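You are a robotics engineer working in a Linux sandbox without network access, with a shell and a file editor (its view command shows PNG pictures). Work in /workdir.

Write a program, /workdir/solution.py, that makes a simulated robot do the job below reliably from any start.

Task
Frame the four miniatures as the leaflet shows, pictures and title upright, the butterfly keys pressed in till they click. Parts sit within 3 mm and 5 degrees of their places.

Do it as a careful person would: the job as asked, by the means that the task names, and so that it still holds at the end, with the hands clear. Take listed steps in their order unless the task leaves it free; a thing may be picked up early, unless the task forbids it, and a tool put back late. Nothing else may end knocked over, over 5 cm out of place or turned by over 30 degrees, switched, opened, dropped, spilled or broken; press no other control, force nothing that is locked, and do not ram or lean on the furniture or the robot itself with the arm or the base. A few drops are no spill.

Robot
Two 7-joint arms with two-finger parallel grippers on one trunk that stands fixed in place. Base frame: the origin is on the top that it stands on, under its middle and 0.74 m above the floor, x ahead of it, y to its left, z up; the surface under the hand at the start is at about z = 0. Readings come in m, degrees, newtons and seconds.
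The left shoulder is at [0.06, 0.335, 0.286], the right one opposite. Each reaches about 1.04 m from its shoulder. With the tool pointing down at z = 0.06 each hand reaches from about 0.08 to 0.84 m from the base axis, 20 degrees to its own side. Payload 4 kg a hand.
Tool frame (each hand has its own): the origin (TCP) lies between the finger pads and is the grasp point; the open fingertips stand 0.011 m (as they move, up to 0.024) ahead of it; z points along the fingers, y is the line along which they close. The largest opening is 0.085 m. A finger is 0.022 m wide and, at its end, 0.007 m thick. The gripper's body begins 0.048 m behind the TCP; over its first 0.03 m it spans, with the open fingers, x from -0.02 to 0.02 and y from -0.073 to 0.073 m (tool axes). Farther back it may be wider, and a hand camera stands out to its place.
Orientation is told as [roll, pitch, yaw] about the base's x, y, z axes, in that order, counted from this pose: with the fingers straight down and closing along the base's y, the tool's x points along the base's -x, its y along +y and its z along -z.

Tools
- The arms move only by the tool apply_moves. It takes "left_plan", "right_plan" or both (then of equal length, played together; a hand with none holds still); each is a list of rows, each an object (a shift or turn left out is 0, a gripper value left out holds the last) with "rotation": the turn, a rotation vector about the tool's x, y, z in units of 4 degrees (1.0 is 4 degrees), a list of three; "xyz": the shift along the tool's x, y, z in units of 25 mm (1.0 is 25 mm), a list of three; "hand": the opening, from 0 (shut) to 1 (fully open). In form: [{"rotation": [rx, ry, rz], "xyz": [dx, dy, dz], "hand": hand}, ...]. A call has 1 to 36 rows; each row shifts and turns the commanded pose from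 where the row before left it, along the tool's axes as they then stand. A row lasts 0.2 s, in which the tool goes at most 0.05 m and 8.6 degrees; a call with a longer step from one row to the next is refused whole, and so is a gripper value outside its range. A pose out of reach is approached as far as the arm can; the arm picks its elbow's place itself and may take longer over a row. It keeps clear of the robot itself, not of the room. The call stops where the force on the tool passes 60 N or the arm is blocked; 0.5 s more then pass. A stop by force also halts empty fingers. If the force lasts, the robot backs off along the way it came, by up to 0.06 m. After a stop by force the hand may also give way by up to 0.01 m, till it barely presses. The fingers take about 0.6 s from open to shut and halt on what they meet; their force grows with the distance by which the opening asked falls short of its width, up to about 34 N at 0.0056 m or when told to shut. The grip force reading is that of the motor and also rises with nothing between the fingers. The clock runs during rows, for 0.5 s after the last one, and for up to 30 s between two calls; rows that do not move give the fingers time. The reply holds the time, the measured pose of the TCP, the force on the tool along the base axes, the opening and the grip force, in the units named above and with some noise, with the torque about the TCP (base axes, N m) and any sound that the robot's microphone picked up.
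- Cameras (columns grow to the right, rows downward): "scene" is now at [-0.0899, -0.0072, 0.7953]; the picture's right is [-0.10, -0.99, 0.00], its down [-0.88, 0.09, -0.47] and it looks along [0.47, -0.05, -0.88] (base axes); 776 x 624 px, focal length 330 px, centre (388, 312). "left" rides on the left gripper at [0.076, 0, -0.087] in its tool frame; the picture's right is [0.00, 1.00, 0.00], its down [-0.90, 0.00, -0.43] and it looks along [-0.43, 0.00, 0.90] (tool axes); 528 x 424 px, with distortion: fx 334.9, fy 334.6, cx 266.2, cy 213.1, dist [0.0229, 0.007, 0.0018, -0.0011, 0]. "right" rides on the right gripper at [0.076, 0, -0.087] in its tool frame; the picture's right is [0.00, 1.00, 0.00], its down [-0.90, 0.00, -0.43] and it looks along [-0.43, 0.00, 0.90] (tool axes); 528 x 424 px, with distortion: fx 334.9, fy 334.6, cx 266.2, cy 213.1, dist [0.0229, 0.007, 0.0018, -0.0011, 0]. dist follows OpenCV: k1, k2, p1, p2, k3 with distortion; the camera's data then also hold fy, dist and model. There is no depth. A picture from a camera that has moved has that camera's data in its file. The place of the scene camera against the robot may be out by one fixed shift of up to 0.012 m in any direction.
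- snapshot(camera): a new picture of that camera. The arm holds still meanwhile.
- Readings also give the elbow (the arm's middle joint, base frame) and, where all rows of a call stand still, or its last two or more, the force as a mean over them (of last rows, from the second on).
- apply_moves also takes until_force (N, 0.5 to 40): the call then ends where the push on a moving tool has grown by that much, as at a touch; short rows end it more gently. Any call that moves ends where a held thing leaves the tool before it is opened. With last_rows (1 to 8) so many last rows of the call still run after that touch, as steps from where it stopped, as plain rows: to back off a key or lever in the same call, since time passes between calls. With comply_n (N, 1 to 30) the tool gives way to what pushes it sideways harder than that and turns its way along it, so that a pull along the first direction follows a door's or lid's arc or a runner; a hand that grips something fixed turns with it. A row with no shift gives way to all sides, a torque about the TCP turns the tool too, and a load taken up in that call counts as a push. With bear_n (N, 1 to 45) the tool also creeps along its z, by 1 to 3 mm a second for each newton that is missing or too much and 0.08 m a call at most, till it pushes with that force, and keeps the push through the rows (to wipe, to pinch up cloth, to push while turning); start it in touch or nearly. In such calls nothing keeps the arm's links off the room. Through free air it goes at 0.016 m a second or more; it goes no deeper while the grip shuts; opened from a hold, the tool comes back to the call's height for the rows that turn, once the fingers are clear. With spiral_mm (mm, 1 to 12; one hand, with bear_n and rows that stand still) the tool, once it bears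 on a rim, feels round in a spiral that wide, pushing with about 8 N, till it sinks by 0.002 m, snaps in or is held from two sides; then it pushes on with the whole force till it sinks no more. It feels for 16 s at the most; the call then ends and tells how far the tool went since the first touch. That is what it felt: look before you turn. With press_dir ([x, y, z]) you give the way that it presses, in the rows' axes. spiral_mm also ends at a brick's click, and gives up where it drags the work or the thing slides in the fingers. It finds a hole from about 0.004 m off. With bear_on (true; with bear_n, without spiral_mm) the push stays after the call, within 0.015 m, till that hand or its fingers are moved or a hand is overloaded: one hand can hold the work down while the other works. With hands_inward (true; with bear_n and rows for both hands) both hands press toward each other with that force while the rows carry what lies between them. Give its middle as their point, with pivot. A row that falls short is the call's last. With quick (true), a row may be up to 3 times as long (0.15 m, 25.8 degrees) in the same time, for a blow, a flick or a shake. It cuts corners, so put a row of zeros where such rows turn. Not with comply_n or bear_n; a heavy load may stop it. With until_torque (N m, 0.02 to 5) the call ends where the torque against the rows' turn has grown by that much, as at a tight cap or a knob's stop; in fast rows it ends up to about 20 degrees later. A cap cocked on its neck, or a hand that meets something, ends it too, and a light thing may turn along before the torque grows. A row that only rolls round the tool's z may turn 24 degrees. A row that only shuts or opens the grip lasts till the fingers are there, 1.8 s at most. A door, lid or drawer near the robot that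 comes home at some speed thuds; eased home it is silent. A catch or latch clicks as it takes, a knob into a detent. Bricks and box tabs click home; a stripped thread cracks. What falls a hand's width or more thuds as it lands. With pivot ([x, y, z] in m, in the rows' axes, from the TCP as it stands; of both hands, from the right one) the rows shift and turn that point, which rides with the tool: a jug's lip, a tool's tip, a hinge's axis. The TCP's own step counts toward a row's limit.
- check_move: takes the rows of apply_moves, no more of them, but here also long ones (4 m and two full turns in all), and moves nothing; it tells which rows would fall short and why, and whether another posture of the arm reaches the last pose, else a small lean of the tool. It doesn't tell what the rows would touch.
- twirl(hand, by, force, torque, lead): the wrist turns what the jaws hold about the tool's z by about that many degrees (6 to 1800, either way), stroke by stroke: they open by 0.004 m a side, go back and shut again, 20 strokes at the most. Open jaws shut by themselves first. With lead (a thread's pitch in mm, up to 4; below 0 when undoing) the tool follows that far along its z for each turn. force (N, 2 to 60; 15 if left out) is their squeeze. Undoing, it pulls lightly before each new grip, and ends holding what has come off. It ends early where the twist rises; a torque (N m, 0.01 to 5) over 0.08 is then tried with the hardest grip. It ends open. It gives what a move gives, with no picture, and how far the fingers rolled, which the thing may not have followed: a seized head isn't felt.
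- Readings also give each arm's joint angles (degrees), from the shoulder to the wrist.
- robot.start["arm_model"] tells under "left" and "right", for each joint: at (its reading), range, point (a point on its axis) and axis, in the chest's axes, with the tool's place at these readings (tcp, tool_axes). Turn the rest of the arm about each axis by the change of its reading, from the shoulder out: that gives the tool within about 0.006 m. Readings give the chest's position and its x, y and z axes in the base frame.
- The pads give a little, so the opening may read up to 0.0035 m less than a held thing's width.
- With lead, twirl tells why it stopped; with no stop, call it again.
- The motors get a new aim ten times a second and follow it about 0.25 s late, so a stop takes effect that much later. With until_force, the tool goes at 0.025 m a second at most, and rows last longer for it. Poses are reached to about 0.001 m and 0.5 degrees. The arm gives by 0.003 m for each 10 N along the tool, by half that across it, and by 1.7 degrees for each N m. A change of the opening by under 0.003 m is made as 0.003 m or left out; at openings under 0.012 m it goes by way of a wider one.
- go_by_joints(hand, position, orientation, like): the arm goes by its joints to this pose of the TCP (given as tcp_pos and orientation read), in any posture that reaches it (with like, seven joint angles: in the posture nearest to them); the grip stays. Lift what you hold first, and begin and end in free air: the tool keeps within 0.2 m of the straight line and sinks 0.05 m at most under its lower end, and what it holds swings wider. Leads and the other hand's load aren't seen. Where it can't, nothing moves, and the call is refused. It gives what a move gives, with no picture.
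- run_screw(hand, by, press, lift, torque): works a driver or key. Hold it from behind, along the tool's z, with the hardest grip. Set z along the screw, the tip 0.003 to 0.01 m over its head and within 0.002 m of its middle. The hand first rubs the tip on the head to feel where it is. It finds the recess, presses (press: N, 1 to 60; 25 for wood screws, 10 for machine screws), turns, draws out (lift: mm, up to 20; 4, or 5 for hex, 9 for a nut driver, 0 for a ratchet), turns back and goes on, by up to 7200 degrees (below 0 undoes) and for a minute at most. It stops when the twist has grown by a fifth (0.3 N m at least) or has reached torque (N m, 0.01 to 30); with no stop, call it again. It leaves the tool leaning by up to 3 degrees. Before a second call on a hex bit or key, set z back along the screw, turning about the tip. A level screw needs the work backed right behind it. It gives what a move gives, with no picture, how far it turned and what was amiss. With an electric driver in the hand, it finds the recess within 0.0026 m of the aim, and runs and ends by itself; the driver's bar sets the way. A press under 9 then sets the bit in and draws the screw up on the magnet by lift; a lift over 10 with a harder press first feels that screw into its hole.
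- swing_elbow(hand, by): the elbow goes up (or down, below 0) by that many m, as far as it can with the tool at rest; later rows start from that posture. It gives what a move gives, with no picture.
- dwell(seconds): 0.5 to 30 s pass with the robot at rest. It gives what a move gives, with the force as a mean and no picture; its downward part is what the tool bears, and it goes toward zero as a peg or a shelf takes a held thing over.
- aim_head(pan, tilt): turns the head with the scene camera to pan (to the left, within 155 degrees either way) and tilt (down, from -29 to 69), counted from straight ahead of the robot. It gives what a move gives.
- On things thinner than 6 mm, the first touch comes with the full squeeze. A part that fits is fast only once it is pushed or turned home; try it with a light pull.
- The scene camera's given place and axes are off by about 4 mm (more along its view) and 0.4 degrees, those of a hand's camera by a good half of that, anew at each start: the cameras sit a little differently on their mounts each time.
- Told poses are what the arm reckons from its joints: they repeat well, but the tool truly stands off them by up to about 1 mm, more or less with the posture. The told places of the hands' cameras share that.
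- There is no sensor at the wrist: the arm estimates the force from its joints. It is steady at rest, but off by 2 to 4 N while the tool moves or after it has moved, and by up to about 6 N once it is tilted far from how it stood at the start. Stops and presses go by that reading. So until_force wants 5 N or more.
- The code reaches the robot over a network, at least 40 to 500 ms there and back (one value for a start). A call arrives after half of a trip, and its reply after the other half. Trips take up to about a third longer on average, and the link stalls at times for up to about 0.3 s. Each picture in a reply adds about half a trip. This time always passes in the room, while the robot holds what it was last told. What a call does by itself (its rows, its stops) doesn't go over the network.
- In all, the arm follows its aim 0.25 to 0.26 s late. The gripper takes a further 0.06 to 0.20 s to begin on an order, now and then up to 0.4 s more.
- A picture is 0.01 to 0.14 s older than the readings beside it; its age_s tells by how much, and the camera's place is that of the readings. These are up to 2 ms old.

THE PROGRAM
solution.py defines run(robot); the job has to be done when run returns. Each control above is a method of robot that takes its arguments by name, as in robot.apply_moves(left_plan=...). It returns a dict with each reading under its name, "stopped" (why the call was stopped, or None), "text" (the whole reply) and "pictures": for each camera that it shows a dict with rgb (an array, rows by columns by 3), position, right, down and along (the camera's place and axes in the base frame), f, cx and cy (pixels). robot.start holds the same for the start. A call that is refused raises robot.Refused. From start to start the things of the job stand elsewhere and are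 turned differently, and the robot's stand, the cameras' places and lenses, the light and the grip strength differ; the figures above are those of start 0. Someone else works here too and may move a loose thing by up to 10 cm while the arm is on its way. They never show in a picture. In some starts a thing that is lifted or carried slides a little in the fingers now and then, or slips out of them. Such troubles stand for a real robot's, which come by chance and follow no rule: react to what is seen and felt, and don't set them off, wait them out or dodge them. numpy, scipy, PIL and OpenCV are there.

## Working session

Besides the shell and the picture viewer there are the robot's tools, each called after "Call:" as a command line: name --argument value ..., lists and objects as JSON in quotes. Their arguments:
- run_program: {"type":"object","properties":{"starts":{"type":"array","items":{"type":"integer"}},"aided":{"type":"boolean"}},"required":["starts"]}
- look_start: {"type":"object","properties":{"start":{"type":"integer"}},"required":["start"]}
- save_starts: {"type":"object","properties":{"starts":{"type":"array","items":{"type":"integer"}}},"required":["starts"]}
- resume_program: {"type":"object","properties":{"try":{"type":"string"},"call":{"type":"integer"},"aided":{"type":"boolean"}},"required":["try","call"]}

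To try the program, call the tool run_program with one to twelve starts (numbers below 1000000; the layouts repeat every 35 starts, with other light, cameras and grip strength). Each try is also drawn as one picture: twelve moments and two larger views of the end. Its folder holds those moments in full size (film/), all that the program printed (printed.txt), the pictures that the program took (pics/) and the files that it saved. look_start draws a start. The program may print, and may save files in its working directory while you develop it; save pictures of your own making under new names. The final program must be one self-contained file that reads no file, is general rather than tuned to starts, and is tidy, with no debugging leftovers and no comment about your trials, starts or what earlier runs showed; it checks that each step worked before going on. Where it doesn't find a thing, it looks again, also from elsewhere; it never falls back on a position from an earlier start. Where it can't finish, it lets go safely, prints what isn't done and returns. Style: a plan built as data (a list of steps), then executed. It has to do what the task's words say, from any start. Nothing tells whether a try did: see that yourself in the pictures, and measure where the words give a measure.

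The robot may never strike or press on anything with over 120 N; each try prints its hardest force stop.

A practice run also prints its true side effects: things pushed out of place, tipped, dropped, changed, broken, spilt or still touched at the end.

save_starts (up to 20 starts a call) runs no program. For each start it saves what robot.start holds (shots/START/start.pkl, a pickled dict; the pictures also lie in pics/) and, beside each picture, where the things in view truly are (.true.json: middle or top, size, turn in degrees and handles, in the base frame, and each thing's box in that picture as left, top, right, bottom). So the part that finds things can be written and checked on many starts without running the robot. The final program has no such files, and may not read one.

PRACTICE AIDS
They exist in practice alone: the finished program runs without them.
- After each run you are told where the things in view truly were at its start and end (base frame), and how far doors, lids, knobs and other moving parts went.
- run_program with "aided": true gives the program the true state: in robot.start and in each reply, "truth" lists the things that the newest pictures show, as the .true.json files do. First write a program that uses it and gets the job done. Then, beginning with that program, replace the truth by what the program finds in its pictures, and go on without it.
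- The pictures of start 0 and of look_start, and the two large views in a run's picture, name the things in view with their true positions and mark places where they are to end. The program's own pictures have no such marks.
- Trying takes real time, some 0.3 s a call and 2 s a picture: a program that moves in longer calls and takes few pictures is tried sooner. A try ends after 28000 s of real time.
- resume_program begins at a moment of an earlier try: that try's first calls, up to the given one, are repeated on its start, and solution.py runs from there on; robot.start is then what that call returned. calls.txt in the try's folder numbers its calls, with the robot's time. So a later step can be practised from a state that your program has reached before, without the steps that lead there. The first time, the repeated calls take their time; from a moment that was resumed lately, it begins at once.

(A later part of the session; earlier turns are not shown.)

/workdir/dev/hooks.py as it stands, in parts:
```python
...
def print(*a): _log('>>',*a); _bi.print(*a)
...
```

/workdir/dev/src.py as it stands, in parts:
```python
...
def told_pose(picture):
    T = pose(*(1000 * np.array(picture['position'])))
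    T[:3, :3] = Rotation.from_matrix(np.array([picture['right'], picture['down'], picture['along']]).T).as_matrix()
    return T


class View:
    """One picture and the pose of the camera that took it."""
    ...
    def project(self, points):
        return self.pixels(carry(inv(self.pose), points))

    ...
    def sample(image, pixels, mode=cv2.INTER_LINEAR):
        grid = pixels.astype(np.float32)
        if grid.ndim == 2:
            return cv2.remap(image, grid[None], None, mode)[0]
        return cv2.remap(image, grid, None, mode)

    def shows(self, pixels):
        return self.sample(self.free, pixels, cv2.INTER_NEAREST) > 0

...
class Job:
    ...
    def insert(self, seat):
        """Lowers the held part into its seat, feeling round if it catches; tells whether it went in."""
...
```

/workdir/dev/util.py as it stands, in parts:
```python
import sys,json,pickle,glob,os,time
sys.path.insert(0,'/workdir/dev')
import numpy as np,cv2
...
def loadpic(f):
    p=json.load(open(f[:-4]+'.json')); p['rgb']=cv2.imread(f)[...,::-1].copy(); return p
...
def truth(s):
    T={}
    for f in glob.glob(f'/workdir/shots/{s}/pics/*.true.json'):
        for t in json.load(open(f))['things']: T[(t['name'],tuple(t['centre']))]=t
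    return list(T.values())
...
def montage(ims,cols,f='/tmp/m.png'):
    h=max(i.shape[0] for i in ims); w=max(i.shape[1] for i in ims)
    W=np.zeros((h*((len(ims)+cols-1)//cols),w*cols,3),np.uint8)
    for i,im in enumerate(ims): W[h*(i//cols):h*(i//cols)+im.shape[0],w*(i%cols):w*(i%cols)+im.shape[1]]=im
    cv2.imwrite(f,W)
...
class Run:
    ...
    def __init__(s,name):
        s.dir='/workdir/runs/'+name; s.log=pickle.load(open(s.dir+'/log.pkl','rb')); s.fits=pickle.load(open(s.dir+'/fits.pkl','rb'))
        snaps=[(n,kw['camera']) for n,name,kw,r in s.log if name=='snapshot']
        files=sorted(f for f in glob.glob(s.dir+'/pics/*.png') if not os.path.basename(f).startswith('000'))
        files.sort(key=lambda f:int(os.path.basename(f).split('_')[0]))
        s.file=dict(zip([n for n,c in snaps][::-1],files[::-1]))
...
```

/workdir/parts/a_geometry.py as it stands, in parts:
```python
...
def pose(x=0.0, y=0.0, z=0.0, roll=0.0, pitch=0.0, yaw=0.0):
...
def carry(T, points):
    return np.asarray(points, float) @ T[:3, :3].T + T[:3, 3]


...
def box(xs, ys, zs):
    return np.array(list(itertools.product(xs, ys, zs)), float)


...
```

Call:
run_program --starts '[773359,727556,432947,430334,753693,192350,523190,777227,112665,453909,142091,252851]'

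```text
start 773359: the program ran to its end; ended at 602 s after 269 calls; force stops 0; side effects: none; picture: runs/034_start773359/film.png
truly, at the start (base frame, m): green miniature painting middle [0.379, 0.144, 0.006], turned -93.0 degrees; yellow miniature painting middle [0.46, -0.249, 0.006], turned -26.0 degrees; red miniature painting middle [0.169, -0.18, 0.006], turned -136.0 degrees; blue miniature painting middle [0.486, 0.155, 0.006], turned 13.0 degrees; pinned moulding middle [0.331, -0.493, 0.016], turned -8.0 degrees; moulding middle [0.316, 0.227, 0.011], turned -5.0 degrees; moulding middle [0.279, -0.336, 0.011], turned -5.0 degrees; moulding middle [0.435, 0.329, 0.011], turned -18.0 degrees; title plate middle [0.636, -0.379, 0.005], turned 62.0 degrees; butterfly key middle [0.428, 0.078, 0.007], turned 164.0 degrees; butterfly key middle [0.101, 0.051, 0.007], turned 127.0 degrees; butterfly key middle [0.492, -0.179, 0.007], turned 101.0 degrees; butterfly key middle [0.493, -0.039, 0.007], turned 81.0 degrees; leaflet middle [0.645, -0.093, 0.133], turned -93.0 degrees; frame back middle [0.345, -0.07, 0.015], turned -90.0 degrees; shut pencil case middle [0.365, 0.485, 0.017], turned -82.0 degrees
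truly, at the end (base frame, m): green miniature painting middle [0.382, -0.034, 0.021], turned -90.0 degrees; yellow miniature painting middle [0.381, -0.106, 0.021], turned -90.0 degrees; red miniature painting middle [0.31, -0.034, 0.021], turned -90.0 degrees; blue miniature painting middle [0.31, -0.106, 0.021], turned -90.0 degrees; pinned moulding middle [0.25, -0.07, 0.031], turned -90.0 degrees; moulding middle [0.346, -0.166, 0.026], turned 0.0 degrees; moulding middle [0.442, -0.07, 0.026], turned 90.0 degrees; moulding middle [0.346, 0.026, 0.026], turned 180.0 degrees; title plate middle [0.25, -0.07, 0.042], turned -90.0 degrees; butterfly key middle [0.442, -0.166, 0.034], turned -180.0 degrees; butterfly key middle [0.442, 0.026, 0.034], turned 90.0 degrees; butterfly key middle [0.25, -0.166, 0.034], turned 90.0 degrees; butterfly key middle [0.25, 0.026, 0.034], turned 180.0 degrees; sketchbook middle [0.355, -0.625, 0.009], turned -95.0 degrees; shut pencil case middle [0.365, 0.485, 0.017], turned -82.0 degrees
The miniatures are framed.

start 727556: the program ran to its end; ended at 624 s after 279 calls; force stops 0; side effects: none; picture: runs/034_start727556/film.png
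truly, at the start (base frame, m): green miniature painting middle [0.194, -0.092, 0.006], turned 174.0 degrees; yellow miniature painting middle [0.501, -0.469, 0.006], turned 79.0 degrees; red miniature painting middle [0.408, -0.569, 0.006], turned 149.0 degrees; blue miniature painting middle [0.479, -0.031, 0.006], turned -161.0 degrees; pinned moulding middle [0.191, -0.674, 0.016], turned -176.0 degrees; moulding middle [0.223, 0.037, 0.011], turned 177.0 degrees; moulding middle [0.21, -0.45, 0.011], turned -180.0 degrees; moulding middle [0.132, 0.147, 0.011], turned 25.0 degrees; title plate middle [0.466, -0.682, 0.005], turned 165.0 degrees; butterfly key middle [0.317, -0.114, 0.007], turned -16.0 degrees; butterfly key middle [0.404, 0.082, 0.007], turned 57.0 degrees; butterfly key middle [0.162, -0.018, 0.007], turned 5.0 degrees; butterfly key middle [0.359, -0.049, 0.007], turned 166.0 degrees; sketchbook middle [0.355, -0.825, 0.009], turned -95.0 degrees; masking tape roll middle [0.675, -0.84, 0.012], turned -90.0 degrees; leaflet middle [0.657, -0.243, 0.133], turned -89.0 degrees
truly, at the end (base frame, m): green miniature painting middle [0.38, -0.235, 0.021], turned -90.0 degrees; yellow miniature painting middle [0.38, -0.307, 0.021], turned -90.0 degrees; red miniature painting middle [0.308, -0.235, 0.021], turned -90.0 degrees; blue miniature painting middle [0.308, -0.308, 0.021], turned -90.0 degrees; pinned moulding middle [0.248, -0.271, 0.031], turned -90.0 degrees; moulding middle [0.44, -0.271, 0.026], turned 90.0 degrees; moulding middle [0.344, -0.175, 0.026], turned -180.0 degrees; moulding middle [0.344, -0.367, 0.026], turned 0.0 degrees; title plate middle [0.248, -0.271, 0.042], turned -90.0 degrees; butterfly key middle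 [0.44, -0.175, 0.034], turned -91.0 degrees; butterfly key middle [0.44, -0.367, 0.034], turned 1.0 degrees; butterfly key middle [0.248, -0.175, 0.034], turned 0.0 degrees; butterfly key middle [0.248, -0.367, 0.034], turned 90.0 degrees; sketchbook middle [0.355, -0.825, 0.009], turned -95.0 degrees
fit the pinned moulding: the moulding is no longer where it was
The miniatures are framed.

start 432947: the program ran to its end; ended at 591 s after 277 calls; force stops 0; side effects: none; picture: runs/034_start432947/film.png
truly, at the start (base frame, m): green miniature painting middle [0.307, 0.099, 0.006], turned 61.0 degrees; yellow miniature painting middle [0.153, -0.2, 0.006], turned -17.0 degrees; red miniature painting middle [0.254, -0.238, 0.006], turned 170.0 degrees; blue miniature painting middle [0.414, 0.366, 0.006], turned 96.0 degrees; pinned moulding middle [0.249, -0.461, 0.016], turned -1.0 degrees; moulding middle [0.371, 0.213, 0.011], turned 23.0 degrees; moulding middle [0.239, -0.367, 0.011], turned -5.0 degrees; moulding middle [0.335, 0.305, 0.011], turned 0.0 degrees; title plate middle [0.409, -0.342, 0.005], turned 19.0 degrees; butterfly key middle [0.572, 0.195, 0.007], turned -32.0 degrees; butterfly key middle [0.145, 0.19, 0.007], turned 103.0 degrees; butterfly key middle [0.15, 0.084, 0.007], turned -17.0 degrees; butterfly key middle [0.196, -0.009, 0.007], turned 33.0 degrees; leaflet middle [0.652, -0.154, 0.133], turned -92.0 degrees; frame back middle [0.345, -0.07, 0.015], turned -90.0 degrees; shut pencil case middle [0.365, 0.485, 0.017], turned -82.0 degrees
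truly, at the end (base frame, m): green miniature painting middle [0.38, -0.034, 0.021], turned -90.0 degrees; yellow miniature painting middle [0.38, -0.107, 0.021], turned -90.0 degrees; red miniature painting middle [0.309, -0.035, 0.021], turned -90.0 degrees; blue miniature painting middle [0.308, -0.107, 0.021], turned -90.0 degrees; pinned moulding middle [0.248, -0.07, 0.031], turned -90.0 degrees; moulding middle [0.344, 0.025, 0.026], turned 180.0 degrees; moulding middle [0.344, -0.167, 0.026], turned 0.0 degrees; moulding middle [0.441, -0.071, 0.026], turned 90.0 degrees; title plate middle [0.248, -0.07, 0.042], turned -90.0 degrees; butterfly key middle [0.248, -0.166, 0.034], turned -90.0 degrees; butterfly key middle [0.44, -0.167, 0.034], turned 0.0 degrees; butterfly key middle [0.441, 0.025, 0.034], turned -90.0 degrees; butterfly key middle [0.248, 0.026, 0.034], turned 1.0 degrees; sketchbook middle [0.355, -0.625, 0.009], turned -95.0 degrees; shut pencil case middle [0.365, 0.485, 0.017], turned -82.0 degrees
fit the top moulding: the moulding is no longer where it was
The miniatures are framed.

start 430334: the program ran to its end; ended at 593 s after 280 calls; force stops 0; side effects: none; picture: runs/034_start430334/film.png
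truly, at the start (base frame, m): green miniature painting middle [0.567, 0.258, 0.006], turned -37.0 degrees; yellow miniature painting middle [0.388, -0.245, 0.006], turned 91.0 degrees; red miniature painting middle [0.276, -0.254, 0.006], turned 60.0 degrees; blue miniature painting middle [0.418, 0.344, 0.006], turned 104.0 degrees; pinned moulding middle [0.296, -0.458, 0.016], turned -174.0 degrees; moulding middle [0.124, 0.152, 0.011], turned 174.0 degrees; moulding middle [0.268, -0.369, 0.011], turned 2.0 degrees; moulding middle [0.306, 0.246, 0.011], turned 10.0 degrees; title plate middle [0.468, -0.405, 0.005], turned 66.0 degrees; butterfly key middle [0.287, 0.104, 0.007], turned -69.0 degrees; butterfly key middle [0.496, -0.101, 0.007], turned 12.0 degrees; butterfly key middle [0.169, -0.013, 0.007], turned -38.0 degrees; butterfly key middle [0.143, 0.253, 0.007], turned -136.0 degrees; leaflet middle [0.65, -0.067, 0.133], turned -96.0 degrees; frame back middle [0.345, -0.07, 0.015], turned -90.0 degrees; shut pencil case middle [0.365, 0.485, 0.017], turned -82.0 degrees
truly, at the end (base frame, m): green miniature painting middle [0.381, -0.034, 0.021], turned -90.0 degrees; yellow miniature painting middle [0.382, -0.106, 0.021], turned -90.0 degrees; red miniature painting middle [0.31, -0.034, 0.021], turned -90.0 degrees; blue miniature painting middle [0.309, -0.106, 0.021], turned -90.0 degrees; pinned moulding middle [0.249, -0.07, 0.031], turned -90.0 degrees; moulding middle [0.345, 0.026, 0.026], turned -180.0 degrees; moulding middle [0.441, -0.07, 0.026], turned 90.0 degrees; moulding middle [0.346, -0.166, 0.026], turned 0.0 degrees; title plate middle [0.249, -0.07, 0.042], turned -90.0 degrees; butterfly key middle [0.441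, 0.026, 0.034], turned -90.0 degrees; butterfly key middle [0.442, -0.166, 0.034], turned 0.0 degrees; butterfly key middle [0.249, 0.026, 0.034], turned -2.0 degrees; butterfly key middle [0.249, -0.166, 0.034], turned -90.0 degrees; sketchbook middle [0.355, -0.625, 0.009], turned -95.0 degrees; shut pencil case middle [0.365, 0.485, 0.017], turned -82.0 degrees
fit the green miniature: the green miniature is no longer where it was
The miniatures are framed.

start 753693: the program ran to its end; ended at 536 s after 266 calls; force stops 0; side effects: none; picture: runs/034_start753693/film.png
truly, at the start (base frame, m): green miniature painting middle [0.51, 0.181, 0.006], turned 91.0 degrees; yellow miniature painting middle [0.239, -0.057, 0.006], turned -90.0 degrees; red miniature painting middle [0.468, -0.046, 0.006], turned 1.0 degrees; blue miniature painting middle [0.434, 0.356, 0.006], turned -151.0 degrees; pinned moulding middle [0.243, -0.275, 0.016], turned 3.0 degrees; moulding middle [0.208, 0.458, 0.011], turned 41.0 degrees; moulding middle [0.402, -0.182, 0.011], turned 6.0 degrees; moulding middle [0.516, 0.343, 0.011], turned -95.0 degrees; title plate middle [0.611, -0.21, 0.005], turned 1.0 degrees; butterfly key middle [0.1, 0.215, 0.007], turned 139.0 degrees; butterfly key middle [0.095, 0.132, 0.007], turned -159.0 degrees; butterfly key middle [0.354, 0.479, 0.007], turned 39.0 degrees; butterfly key middle [0.438, 0.537, 0.007], turned 157.0 degrees; frame back middle [0.345, 0.13, 0.015], turned -90.0 degrees; shut pencil case middle [0.365, 0.685, 0.017], turned -82.0 degrees; leaflet middle [0.67, 0.161, 0.133], turned -90.0 degrees
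truly, at the end (base frame, m): green miniature painting middle [0.381, 0.166, 0.021], turned -90.0 degrees; yellow miniature painting middle [0.381, 0.094, 0.021], turned -90.0 degrees; red miniature painting middle [0.309, 0.166, 0.021], turned -90.0 degrees; blue miniature painting middle [0.31, 0.093, 0.021], turned -90.0 degrees; pinned moulding middle [0.249, 0.13, 0.031], turned -90.0 degrees; moulding middle [0.441, 0.13, 0.026], turned 90.0 degrees; moulding middle [0.345, 0.034, 0.026], turned 0.0 degrees; moulding middle [0.345, 0.226, 0.026], turned 180.0 degrees; title plate middle [0.249, 0.13, 0.042], turned -90.0 degrees; butterfly key middle [0.441, 0.226, 0.034], turned 89.0 degrees; butterfly key middle [0.249, 0.226, 0.034], turned 180.0 degrees; butterfly key middle [0.441, 0.034, 0.034], turned 1.0 degrees; butterfly key middle [0.249, 0.034, 0.034], turned 90.0 degrees; shut pencil case middle [0.365, 0.685, 0.017], turned -82.0 degrees; sketchbook middle [0.355, -0.765, 0.009], turned -85.0 degrees
The miniatures are framed.

start 192350: the program ran to its end; ended at 579 s after 279 calls; force stops 0; side effects: none; picture: runs/034_start192350/film.png
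truly, at the start (base frame, m): green miniature painting middle [0.298, 0.164, 0.006], turned 28.0 degrees; yellow miniature painting middle [0.121, -0.225, 0.006], turned -140.0 degrees; red miniature painting middle [0.511, 0.031, 0.006], turned 81.0 degrees; blue miniature painting middle [0.503, 0.281, 0.006], turned 24.0 degrees; pinned moulding middle [0.239, -0.431, 0.016], turned -21.0 degrees; moulding middle [0.336, 0.242, 0.011], turned 5.0 degrees; moulding middle [0.312, -0.232, 0.011], turned 176.0 degrees; moulding middle [0.3, 0.325, 0.011], turned -170.0 degrees; title plate middle [0.607, -0.416, 0.005], turned 126.0 degrees; butterfly key middle [0.521, 0.11, 0.007], turned -74.0 degrees; butterfly key middle [0.489, 0.188, 0.007], turned -23.0 degrees; butterfly key middle [0.137, -0.002, 0.007], turned 31.0 degrees; butterfly key middle [0.173, -0.062, 0.007], turned -90.0 degrees; frame back middle [0.345, -0.07, 0.015], turned -90.0 degrees; leaflet middle [0.664, -0.055, 0.133], turned -90.0 degrees; shut pencil case middle [0.365, 0.485, 0.017], turned -82.0 degrees
truly, at the end (base frame, m): green miniature painting middle [0.381, -0.034, 0.021], turned -90.0 degrees; yellow miniature painting middle [0.381, -0.106, 0.021], turned -90.0 degrees; red miniature painting middle [0.309, -0.034, 0.021], turned -90.0 degrees; blue miniature painting middle [0.309, -0.106, 0.021], turned -90.0 degrees; pinned moulding middle [0.248, -0.07, 0.031], turned -90.0 degrees; moulding middle [0.344, -0.166, 0.026], turned 0.0 degrees; moulding middle [0.345, 0.026, 0.026], turned -180.0 degrees; moulding middle [0.441, -0.07, 0.026], turned 90.0 degrees; title plate middle [0.248, -0.07, 0.042], turned -90.0 degrees; butterfly key middle [0.441,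 0.026, 0.034], turned -90.0 degrees; butterfly key middle [0.44, -0.166, 0.034], turned 0.0 degrees; butterfly key middle [0.249, 0.026, 0.034], turned 0.0 degrees; butterfly key middle [0.248, -0.166, 0.034], turned -90.0 degrees; sketchbook middle [0.355, -0.625, 0.009], turned -95.0 degrees; shut pencil case middle [0.365, 0.485, 0.017], turned -82.0 degrees
fit the green miniature: the green miniature is no longer where it was
The miniatures are framed.

start 523190: the program ran to its end; ended at 833 s after 334 calls; force stops 0; side effects: none; picture: runs/034_start523190/film.png
truly, at the start (base frame, m): green miniature painting middle [0.514, -0.031, 0.006], turned 33.0 degrees; yellow miniature painting middle [0.256, -0.254, 0.006], turned 12.0 degrees; red miniature painting middle [0.553, -0.411, 0.006], turned 77.0 degrees; blue miniature painting middle [0.464, 0.12, 0.006], turned -172.0 degrees; pinned moulding middle [0.242, -0.456, 0.016], turned -172.0 degrees; moulding middle [0.223, 0.17, 0.011], turned -9.0 degrees; moulding middle [0.335, -0.39, 0.011], turned 0.0 degrees; moulding middle [0.34, 0.293, 0.011], turned -1.0 degrees; title plate middle [0.455, -0.274, 0.005], turned -85.0 degrees; butterfly key middle [0.427, 0.24, 0.007], turned -95.0 degrees; butterfly key middle [0.386, 0.091, 0.007], turned -127.0 degrees; butterfly key middle [0.284, 0.369, 0.007], turned 155.0 degrees; butterfly key middle [0.159, 0.25, 0.007], turned 143.0 degrees; leaflet middle [0.668, -0.07, 0.133], turned -91.0 degrees; frame back middle [0.345, -0.07, 0.015], turned -90.0 degrees; shut pencil case middle [0.365, 0.485, 0.017], turned -82.0 degrees
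truly, at the end (base frame, m): green miniature painting middle [0.38, -0.034, 0.021], turned -90.0 degrees; yellow miniature painting middle [0.381, -0.106, 0.021], turned -90.0 degrees; red miniature painting middle [0.309, -0.034, 0.021], turned -90.0 degrees; blue miniature painting middle [0.309, -0.105, 0.021], turned -90.0 degrees; pinned moulding middle [0.248, -0.069, 0.031], turned -90.0 degrees; moulding middle [0.345, -0.166, 0.026], turned 0.0 degrees; moulding middle [0.441, -0.07, 0.026], turned 90.0 degrees; moulding middle [0.345, 0.026, 0.026], turned 180.0 degrees; title plate middle [0.248, -0.069, 0.042], turned -90.0 degrees; butterfly key middle [0.249, 0.027, 0.034], turned 0.0 degrees; butterfly key middle [0.248, -0.165, 0.034], turned -90.0 degrees; butterfly key middle [0.441, -0.166, 0.034], turned 179.0 degrees; butterfly key middle [0.441, 0.026, 0.034], turned 90.0 degrees; sketchbook middle [0.355, -0.625, 0.009], turned -95.0 degrees; shut pencil case middle [0.365, 0.485, 0.017], turned -82.0 degrees
The miniatures are framed.

start 777227: the program ran to its end; ended at 593 s after 288 calls; force stops 0; side effects: none; picture: runs/034_start777227/film.png
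truly, at the start (base frame, m): green miniature painting middle [0.126, 0.0, 0.006], turned 133.0 degrees; yellow miniature painting middle [0.296, -0.285, 0.006], turned -58.0 degrees; red miniature painting middle [0.514, -0.004, 0.006], turned -106.0 degrees; blue miniature painting middle [0.292, 0.38, 0.006], turned 18.0 degrees; pinned moulding middle [0.635, -0.445, 0.016], turned 51.0 degrees; moulding middle [0.391, 0.207, 0.011], turned 25.0 degrees; moulding middle [0.346, -0.423, 0.011], turned 22.0 degrees; moulding middle [0.335, 0.305, 0.011], turned 0.0 degrees; title plate middle [0.397, -0.289, 0.005], turned -115.0 degrees; butterfly key middle [0.322, 0.099, 0.007], turned 26.0 degrees; butterfly key middle [0.244, 0.095, 0.007], turned 133.0 degrees; butterfly key middle [0.117, 0.179, 0.007], turned -162.0 degrees; butterfly key middle [0.403, 0.11, 0.007], turned 178.0 degrees; leaflet middle [0.671, -0.064, 0.133], turned -90.0 degrees; frame back middle [0.345, -0.07, 0.015], turned -90.0 degrees; shut pencil case middle [0.365, 0.485, 0.017], turned -82.0 degrees
truly, at the end (base frame, m): green miniature painting middle [0.381, -0.034, 0.021], turned -90.0 degrees; yellow miniature painting middle [0.381, -0.106, 0.021], turned -90.0 degrees; red miniature painting middle [0.309, -0.035, 0.021], turned -90.0 degrees; blue miniature painting middle [0.309, -0.106, 0.021], turned -90.0 degrees; pinned moulding middle [0.249, -0.07, 0.031], turned -90.0 degrees; moulding middle [0.441, -0.07, 0.026], turned 90.0 degrees; moulding middle [0.345, 0.026, 0.026], turned -180.0 degrees; moulding middle [0.345, -0.166, 0.026], turned 0.0 degrees; title plate middle [0.249, -0.071, 0.042], turned -90.0 degrees; butterfly key middle [0.441, -0.166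, 0.034], turned 1.0 degrees; butterfly key middle [0.441, 0.026, 0.034], turned 90.0 degrees; butterfly key middle [0.249, 0.026, 0.034], turned -180.0 degrees; butterfly key middle [0.249, -0.166, 0.034], turned 90.0 degrees; sketchbook middle [0.355, -0.625, 0.009], turned -95.0 degrees; shut pencil case middle [0.365, 0.485, 0.017], turned -82.0 degrees
fit the red miniature: the red miniature slipped out of the fingers
The miniatures are framed.

start 112665: the program ran to its end; ended at 563 s after 269 calls; force stops 0; side effects: none; picture: runs/034_start112665/film.png
truly, at the start (base frame, m): green miniature painting middle [0.5, 0.204, 0.006], turned 154.0 degrees; yellow miniature painting middle [0.542, -0.34, 0.006], turned -61.0 degrees; red miniature painting middle [0.27, -0.239, 0.006], turned -54.0 degrees; blue miniature painting middle [0.451, 0.112, 0.006], turned -3.0 degrees; pinned moulding middle [0.285, -0.487, 0.016], turned -1.0 degrees; moulding middle [0.298, 0.22, 0.011], turned -19.0 degrees; moulding middle [0.435, -0.419, 0.011], turned -3.0 degrees; moulding middle [0.243, 0.35, 0.011], turned 165.0 degrees; title plate middle [0.431, -0.284, 0.005], turned 77.0 degrees; butterfly key middle [0.158, -0.1, 0.007], turned 141.0 degrees; butterfly key middle [0.516, 0.008, 0.007], turned -53.0 degrees; butterfly key middle [0.091, 0.067, 0.007], turned 67.0 degrees; butterfly key middle [0.234, 0.103, 0.007], turned 133.0 degrees; frame back middle [0.345, -0.07, 0.015], turned -90.0 degrees; leaflet middle [0.672, -0.054, 0.133], turned -90.0 degrees
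truly, at the end (base frame, m): green miniature painting middle [0.38, -0.033, 0.021], turned -90.0 degrees; yellow miniature painting middle [0.38, -0.105, 0.021], turned -90.0 degrees; red miniature painting middle [0.308, -0.034, 0.021], turned -90.0 degrees; blue miniature painting middle [0.308, -0.106, 0.021], turned -90.0 degrees; pinned moulding middle [0.248, -0.07, 0.031], turned -90.0 degrees; moulding middle [0.344, -0.165, 0.026], turned 0.0 degrees; moulding middle [0.44, -0.069, 0.026], turned 90.0 degrees; moulding middle [0.344, 0.027, 0.026], turned -180.0 degrees; title plate middle [0.248, -0.07, 0.042], turned -90.0 degrees; butterfly key middle [0.248, -0.166, 0.034], turned 90.0 degrees; butterfly key middle [0.248, 0.027, 0.034], turned 0.0 degrees; butterfly key middle [0.44, -0.165, 0.034], turned 0.0 degrees; butterfly key middle [0.44, 0.027, 0.034], turned 90.0 degrees; sketchbook middle [0.355, -0.625, 0.009], turned -95.0 degrees; shut pencil case middle [0.365, 0.485, 0.017], turned -82.0 degrees
The miniatures are framed.

start 453909: the program ran to its end; ended at 1165 s after 528 calls; force stops 0; side effects: none; picture: runs/034_start453909/film.png
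truly, at the start (base frame, m): green miniature painting middle [0.331, 0.103, 0.006], turned -15.0 degrees; yellow miniature painting middle [0.399, -0.262, 0.006], turned 121.0 degrees; red miniature painting middle [0.435, -0.384, 0.006], turned 158.0 degrees; blue miniature painting middle [0.491, 0.115, 0.006], turned -162.0 degrees; pinned moulding middle [0.34, -0.504, 0.016], turned 2.0 degrees; moulding middle [0.377, 0.202, 0.011], turned 5.0 degrees; moulding middle [0.216, -0.261, 0.011], turned -175.0 degrees; moulding middle [0.321, 0.343, 0.011], turned 22.0 degrees; title plate middle [0.509, -0.054, 0.005], turned -58.0 degrees; butterfly key middle [0.195, -0.003, 0.007], turned -113.0 degrees; butterfly key middle [0.18, 0.131, 0.007], turned 118.0 degrees; butterfly key middle [0.19, -0.095, 0.007], turned 78.0 degrees; butterfly key middle [0.041, 0.153, 0.007], turned 65.0 degrees; frame back middle [0.345, -0.07, 0.015], turned -90.0 degrees; leaflet middle [0.662, -0.102, 0.133], turned -89.0 degrees
truly, at the end (base frame, m): green miniature painting middle [0.379, -0.035, 0.021], turned -90.0 degrees; yellow miniature painting middle [0.38, -0.108, 0.021], turned -90.0 degrees; red miniature painting middle [0.307, -0.035, 0.021], turned -90.0 degrees; blue miniature painting middle [0.307, -0.107, 0.021], turned -90.0 degrees; pinned moulding middle [0.248, -0.071, 0.031], turned -90.0 degrees; moulding middle [0.344, -0.167, 0.026], turned 0.0 degrees; moulding middle [0.344, 0.025, 0.026], turned -180.0 degrees; moulding middle [0.44, -0.071, 0.026], turned 90.0 degrees; title plate middle [0.247, -0.071, 0.042], turned -90.0 degrees; butterfly key middle [0.44, -0.167, 0.034], turned 180.0 degrees; butterfly key middle [0.248, -0.167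, 0.034], turned -90.0 degrees; butterfly key middle [0.248, 0.025, 0.034], turned 0.0 degrees; butterfly key middle [0.44, 0.025, 0.034], turned -90.0 degrees; sketchbook middle [0.355, -0.625, 0.009], turned -95.0 degrees; shut pencil case middle [0.365, 0.485, 0.017], turned -82.0 degrees
fit the red miniature: the red miniature is no longer where it was
fit the blue miniature: the blue miniature slipped out of the fingers
fit the left moulding: the moulding slipped out of the fingers
fit the top right key: the butterfly key slipped out of the fingers
fit the top right key: the butterfly key lies on another face than it seemed
fit the top right key: the fingers did not close on the butterfly key
fit the bottom left key: the butterfly key lies on another face than it seemed
fit the bottom right key: no butterfly key is to be found within reach
The miniatures are framed.

start 142091: the program ran to its end; ended at 893 s after 370 calls; force stops 0; side effects: none; picture: runs/034_start142091/film.png
truly, at the start (base frame, m): green miniature painting middle [0.25, 0.104, 0.006], turned 77.0 degrees; yellow miniature painting middle [0.132, -0.134, 0.006], turned -34.0 degrees; red miniature painting middle [0.414, -0.24, 0.006], turned 160.0 degrees; blue miniature painting middle [0.516, 0.17, 0.006], turned -140.0 degrees; pinned moulding middle [0.238, -0.475, 0.016], turned 12.0 degrees; moulding middle [0.294, 0.242, 0.011], turned 2.0 degrees; moulding middle [0.413, -0.321, 0.011], turned -5.0 degrees; moulding middle [0.385, 0.325, 0.011], turned 168.0 degrees; title plate middle [0.576, -0.434, 0.005], turned 134.0 degrees; butterfly key middle [0.138, -0.019, 0.007], turned -132.0 degrees; butterfly key middle [0.096, 0.159, 0.007],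 turned -94.0 degrees; butterfly key middle [0.498, -0.095, 0.007], turned 103.0 degrees; butterfly key middle [0.133, 0.095, 0.007], turned 106.0 degrees; leaflet middle [0.653, -0.133, 0.133], turned -91.0 degrees; frame back middle [0.345, -0.07, 0.015], turned -90.0 degrees; shut pencil case middle [0.365, 0.485, 0.017], turned -82.0 degrees
truly, at the end (base frame, m): green miniature painting middle [0.381, -0.034, 0.021], turned -90.0 degrees; yellow miniature painting middle [0.381, -0.107, 0.021], turned -90.0 degrees; red miniature painting middle [0.31, -0.034, 0.021], turned -90.0 degrees; blue miniature painting middle [0.309, -0.107, 0.021], turned -90.0 degrees; pinned moulding middle [0.249, -0.071, 0.031], turned -90.0 degrees; moulding middle [0.345, -0.166, 0.026], turned 0.0 degrees; moulding middle [0.441, -0.07, 0.026], turned 90.0 degrees; moulding middle [0.345, 0.026, 0.026], turned -180.0 degrees; title plate middle [0.249, -0.07, 0.042], turned -90.0 degrees; butterfly key middle [0.249, -0.167, 0.034], turned -90.0 degrees; butterfly key middle [0.442, 0.026, 0.034], turned -90.0 degrees; butterfly key middle [0.249, 0.025, 0.034], turned -1.0 degrees; butterfly key middle [0.441, -0.166, 0.034], turned 1.0 degrees; sketchbook middle [0.355, -0.625, 0.009], turned -95.0 degrees; shut pencil case middle [0.365, 0.485, 0.017], turned -82.0 degrees
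fit the blue miniature: the blue miniature slipped out of the fingers
fit the bottom left key: the butterfly key slipped out of the fingers
The miniatures are framed.

start 252851: the program ran to its end; ended at 792 s after 331 calls; force stops 0; side effects: none; picture: runs/034_start252851/film.png
truly, at the start (base frame, m): green miniature painting middle [0.194, -0.092, 0.006], turned 174.0 degrees; yellow miniature painting middle [0.501, -0.469, 0.006], turned 79.0 degrees; red miniature painting middle [0.408, -0.569, 0.006], turned 149.0 degrees; blue miniature painting middle [0.479, -0.031, 0.006], turned -161.0 degrees; pinned moulding middle [0.191, -0.674, 0.016], turned -176.0 degrees; moulding middle [0.223, 0.037, 0.011], turned 177.0 degrees; moulding middle [0.21, -0.45, 0.011], turned -180.0 degrees; moulding middle [0.132, 0.147, 0.011], turned 25.0 degrees; title plate middle [0.466, -0.682, 0.005], turned 165.0 degrees; butterfly key middle [0.317, -0.114, 0.007], turned -16.0 degrees; butterfly key middle [0.404, 0.082, 0.007], turned 57.0 degrees; butterfly key middle [0.162, -0.018, 0.007], turned 5.0 degrees; butterfly key middle [0.359, -0.049, 0.007], turned 166.0 degrees; frame back middle [0.345, -0.27, 0.015], turned -90.0 degrees; leaflet middle [0.657, -0.243, 0.133], turned -89.0 degrees; shut pencil case middle [0.365, 0.285, 0.017], turned -82.0 degrees
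truly, at the end (base frame, m): green miniature painting middle [0.381, -0.235, 0.021], turned -90.0 degrees; yellow miniature painting middle [0.38, -0.306, 0.021], turned -90.0 degrees; red miniature painting middle [0.309, -0.235, 0.021], turned -90.0 degrees; blue miniature painting middle [0.309, -0.307, 0.021], turned -90.0 degrees; pinned moulding middle [0.248, -0.271, 0.031], turned -90.0 degrees; moulding middle [0.345, -0.174, 0.026], turned -180.0 degrees; moulding middle [0.441, -0.27, 0.026], turned 90.0 degrees; moulding middle [0.345, -0.367, 0.026], turned 0.0 degrees; title plate middle [0.248, -0.271, 0.042], turned -90.0 degrees; butterfly key middle [0.441, -0.174, 0.034], turned -90.0 degrees; butterfly key middle [0.441, -0.366, 0.034], turned 0.0 degrees; butterfly key middle [0.249, -0.175, 0.034], turned 0.0 degrees; butterfly key middle [0.248, -0.367, 0.034], turned 90.0 degrees; sketchbook middle [0.355, -0.825, 0.009], turned -95.0 degrees
fit the top moulding: the moulding is no longer where it was
fit the top right key: the butterfly key slipped out of the fingers
fit the title plate: the title plate slipped out of the fingers
The miniatures are framed.
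```

```bash
cd /workdir && ls runs/034_start453909 runs/034_start453909/film && tail -5 runs/034_start453909/calls.txt | cut -c1-200 && cat > /tmp/endm.py <<'E'
import sys; sys.path.insert(0,'/workdir/dev')
from util import *
run=sys.argv[1]; ims=[]
for d in sorted(glob.glob(f'/workdir/runs/{run}_*')):
    fs=sorted(glob.glob(d+'/pics/*.png'),key=lambda f:int(os.path.basename(f).split('_')[0]))
    s=int(d.split('start')[1])%35; B=layout_board=None
    T=truth(s) if os.path.exists(f'/workdir/shots/{s}') else []
    b=[t for t in T if 'frame back' in t['name']]
    c={9:(345,-70),11:(345,-270),24:(345,-270)}.get(s,(345,-70))
    B=pose(b[0]['centre'][0]*1000,b[0]['centre'][1]*1000,yaw=b[0]['yaw']) if b else pose(*c,yaw=-90)
    g=np.arange(-125,125,0.6); grid=box(g,g[::-1],[33]).reshape(len(g),len(g),3).swapaxes(0,1); best=None
    for f in fs[-6:]:
        if 'scene' in f: continue
        p=loadpic(f); v=View(p,told_pose(p)); px=v.project(carry(B,grid)); sc=v.shows(px).mean()
        if best is None or sc>=best[0]: best=(sc,v.sample(v.image,px))
    im=np.ascontiguousarray(best[1].clip(0,255).astype(np.uint8)[...,::-1]); cv2.putText(im,d.split('start')[1],(150,16),0,0.6,(255,0,255),2); ims.append(im)
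montage(ims,4)
E
python3 /tmp/endm.py 034
```

```text
runs/034_start453909:
calls.txt
film
film.png
pics
printed.txt
solution.py

runs/034_start453909/film:
00_0s.png
01_41s.png
02_90s.png
03_134s.png
04_192s.png
05_280s.png
06_448s.png
07_617s.png
08_740s.png
09_864s.png
10_1043s.png
11_1165s.png
524 1153.9 s snapshot
525 1155.0 s apply_moves
526 1155.1 s snapshot
527 1161.1 s go_by_joints
528 1164.7 s go_by_joints
```

View /tmp/m.png

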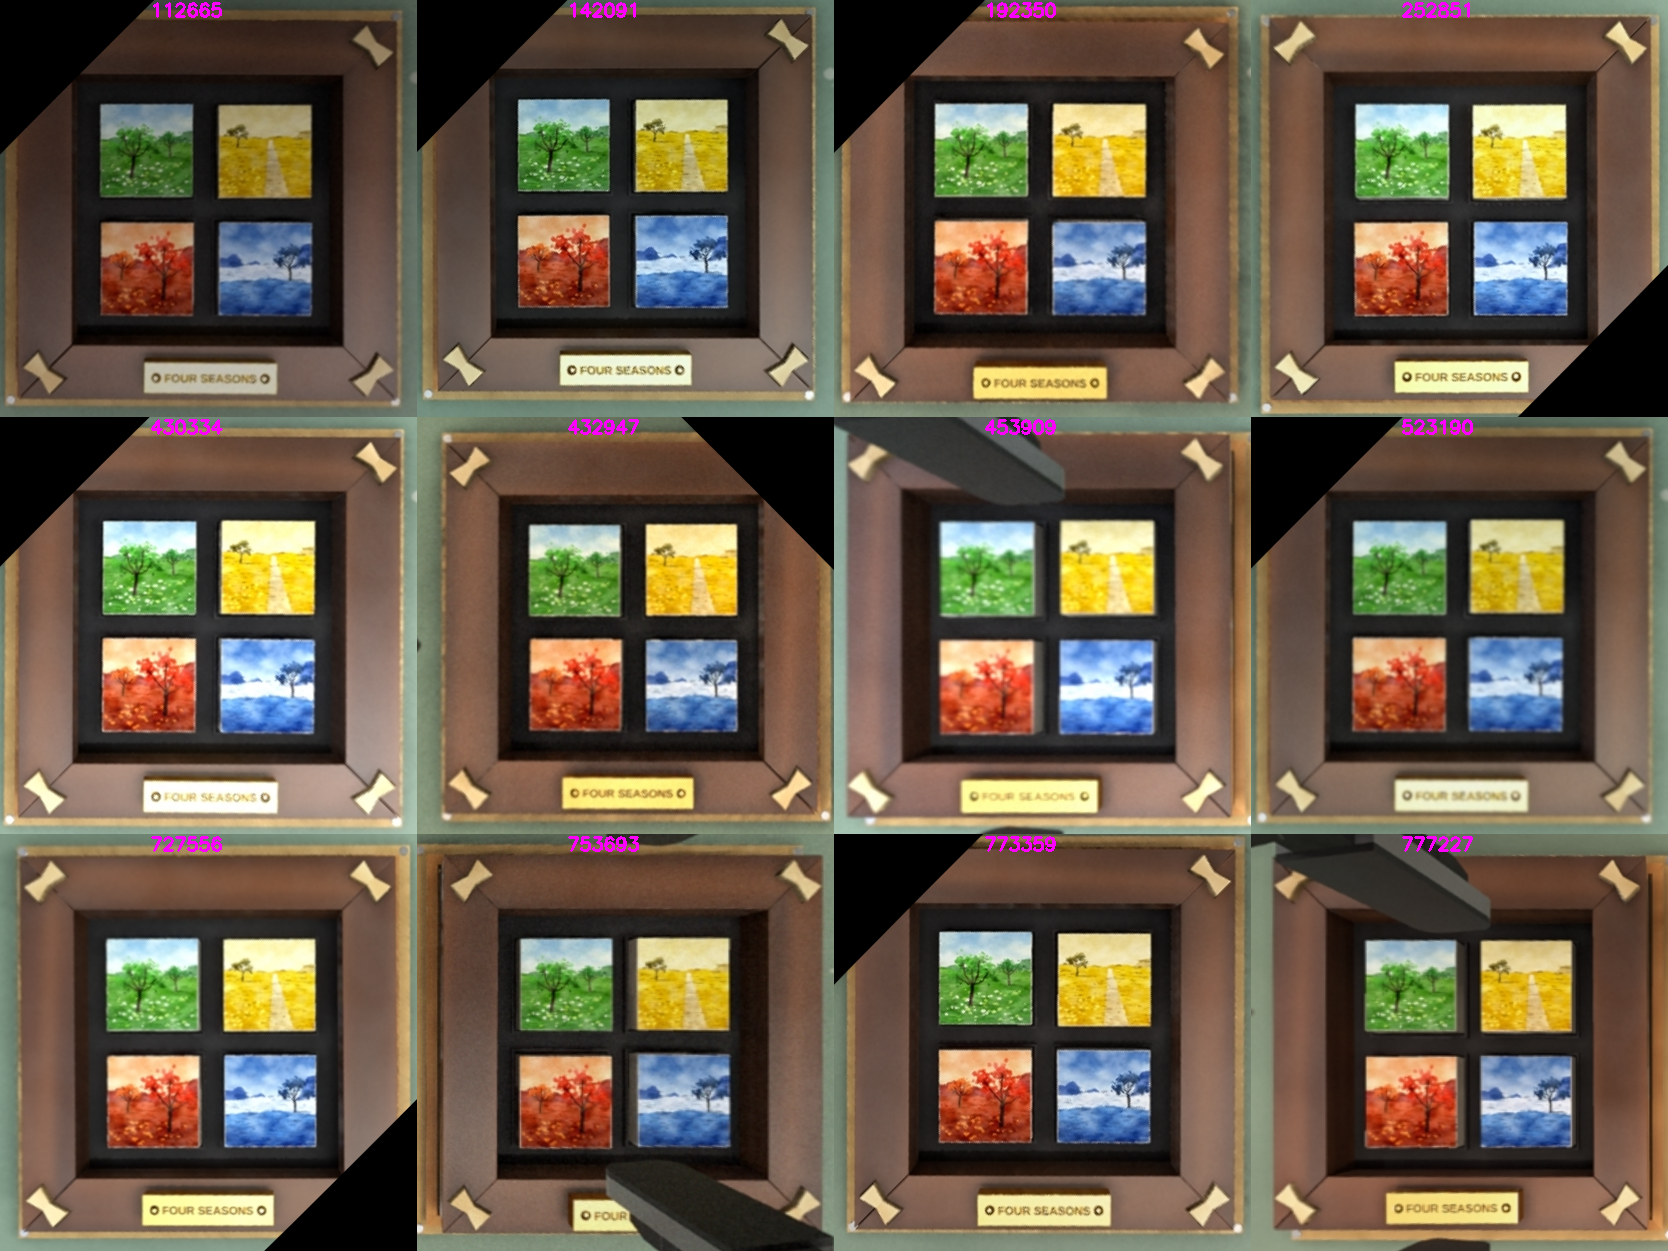

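View /workdir/runs/034_start453909/film.png

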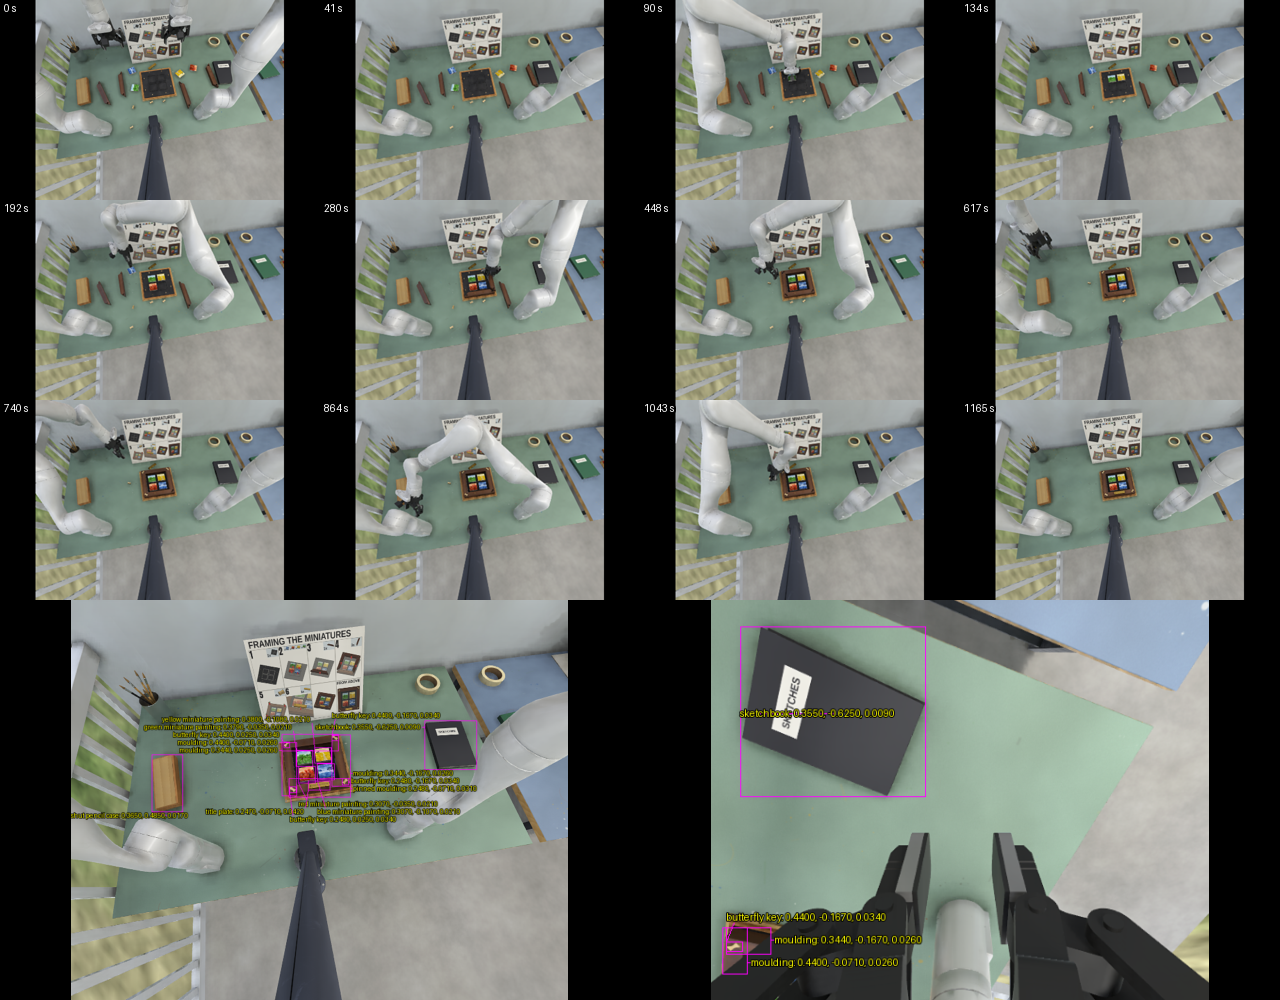

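```bash
cd /workdir && cmp solution.py dev/final_v3.py && python3 -c "
import random; r=random.SystemRandom(); s=[35*r.randrange(100,28000)+l for l in (20,21,22,24,31,13,30,14,23,16,12,6)]; print(s,[x%35 for x in s])"
```

```text
[437625, 189616, 337912, 424644, 236701, 801198, 447715, 432824, 486103, 245996, 324287, 89851] [20, 21, 22, 24, 31, 13, 30, 14, 23, 16, 12, 6]
```

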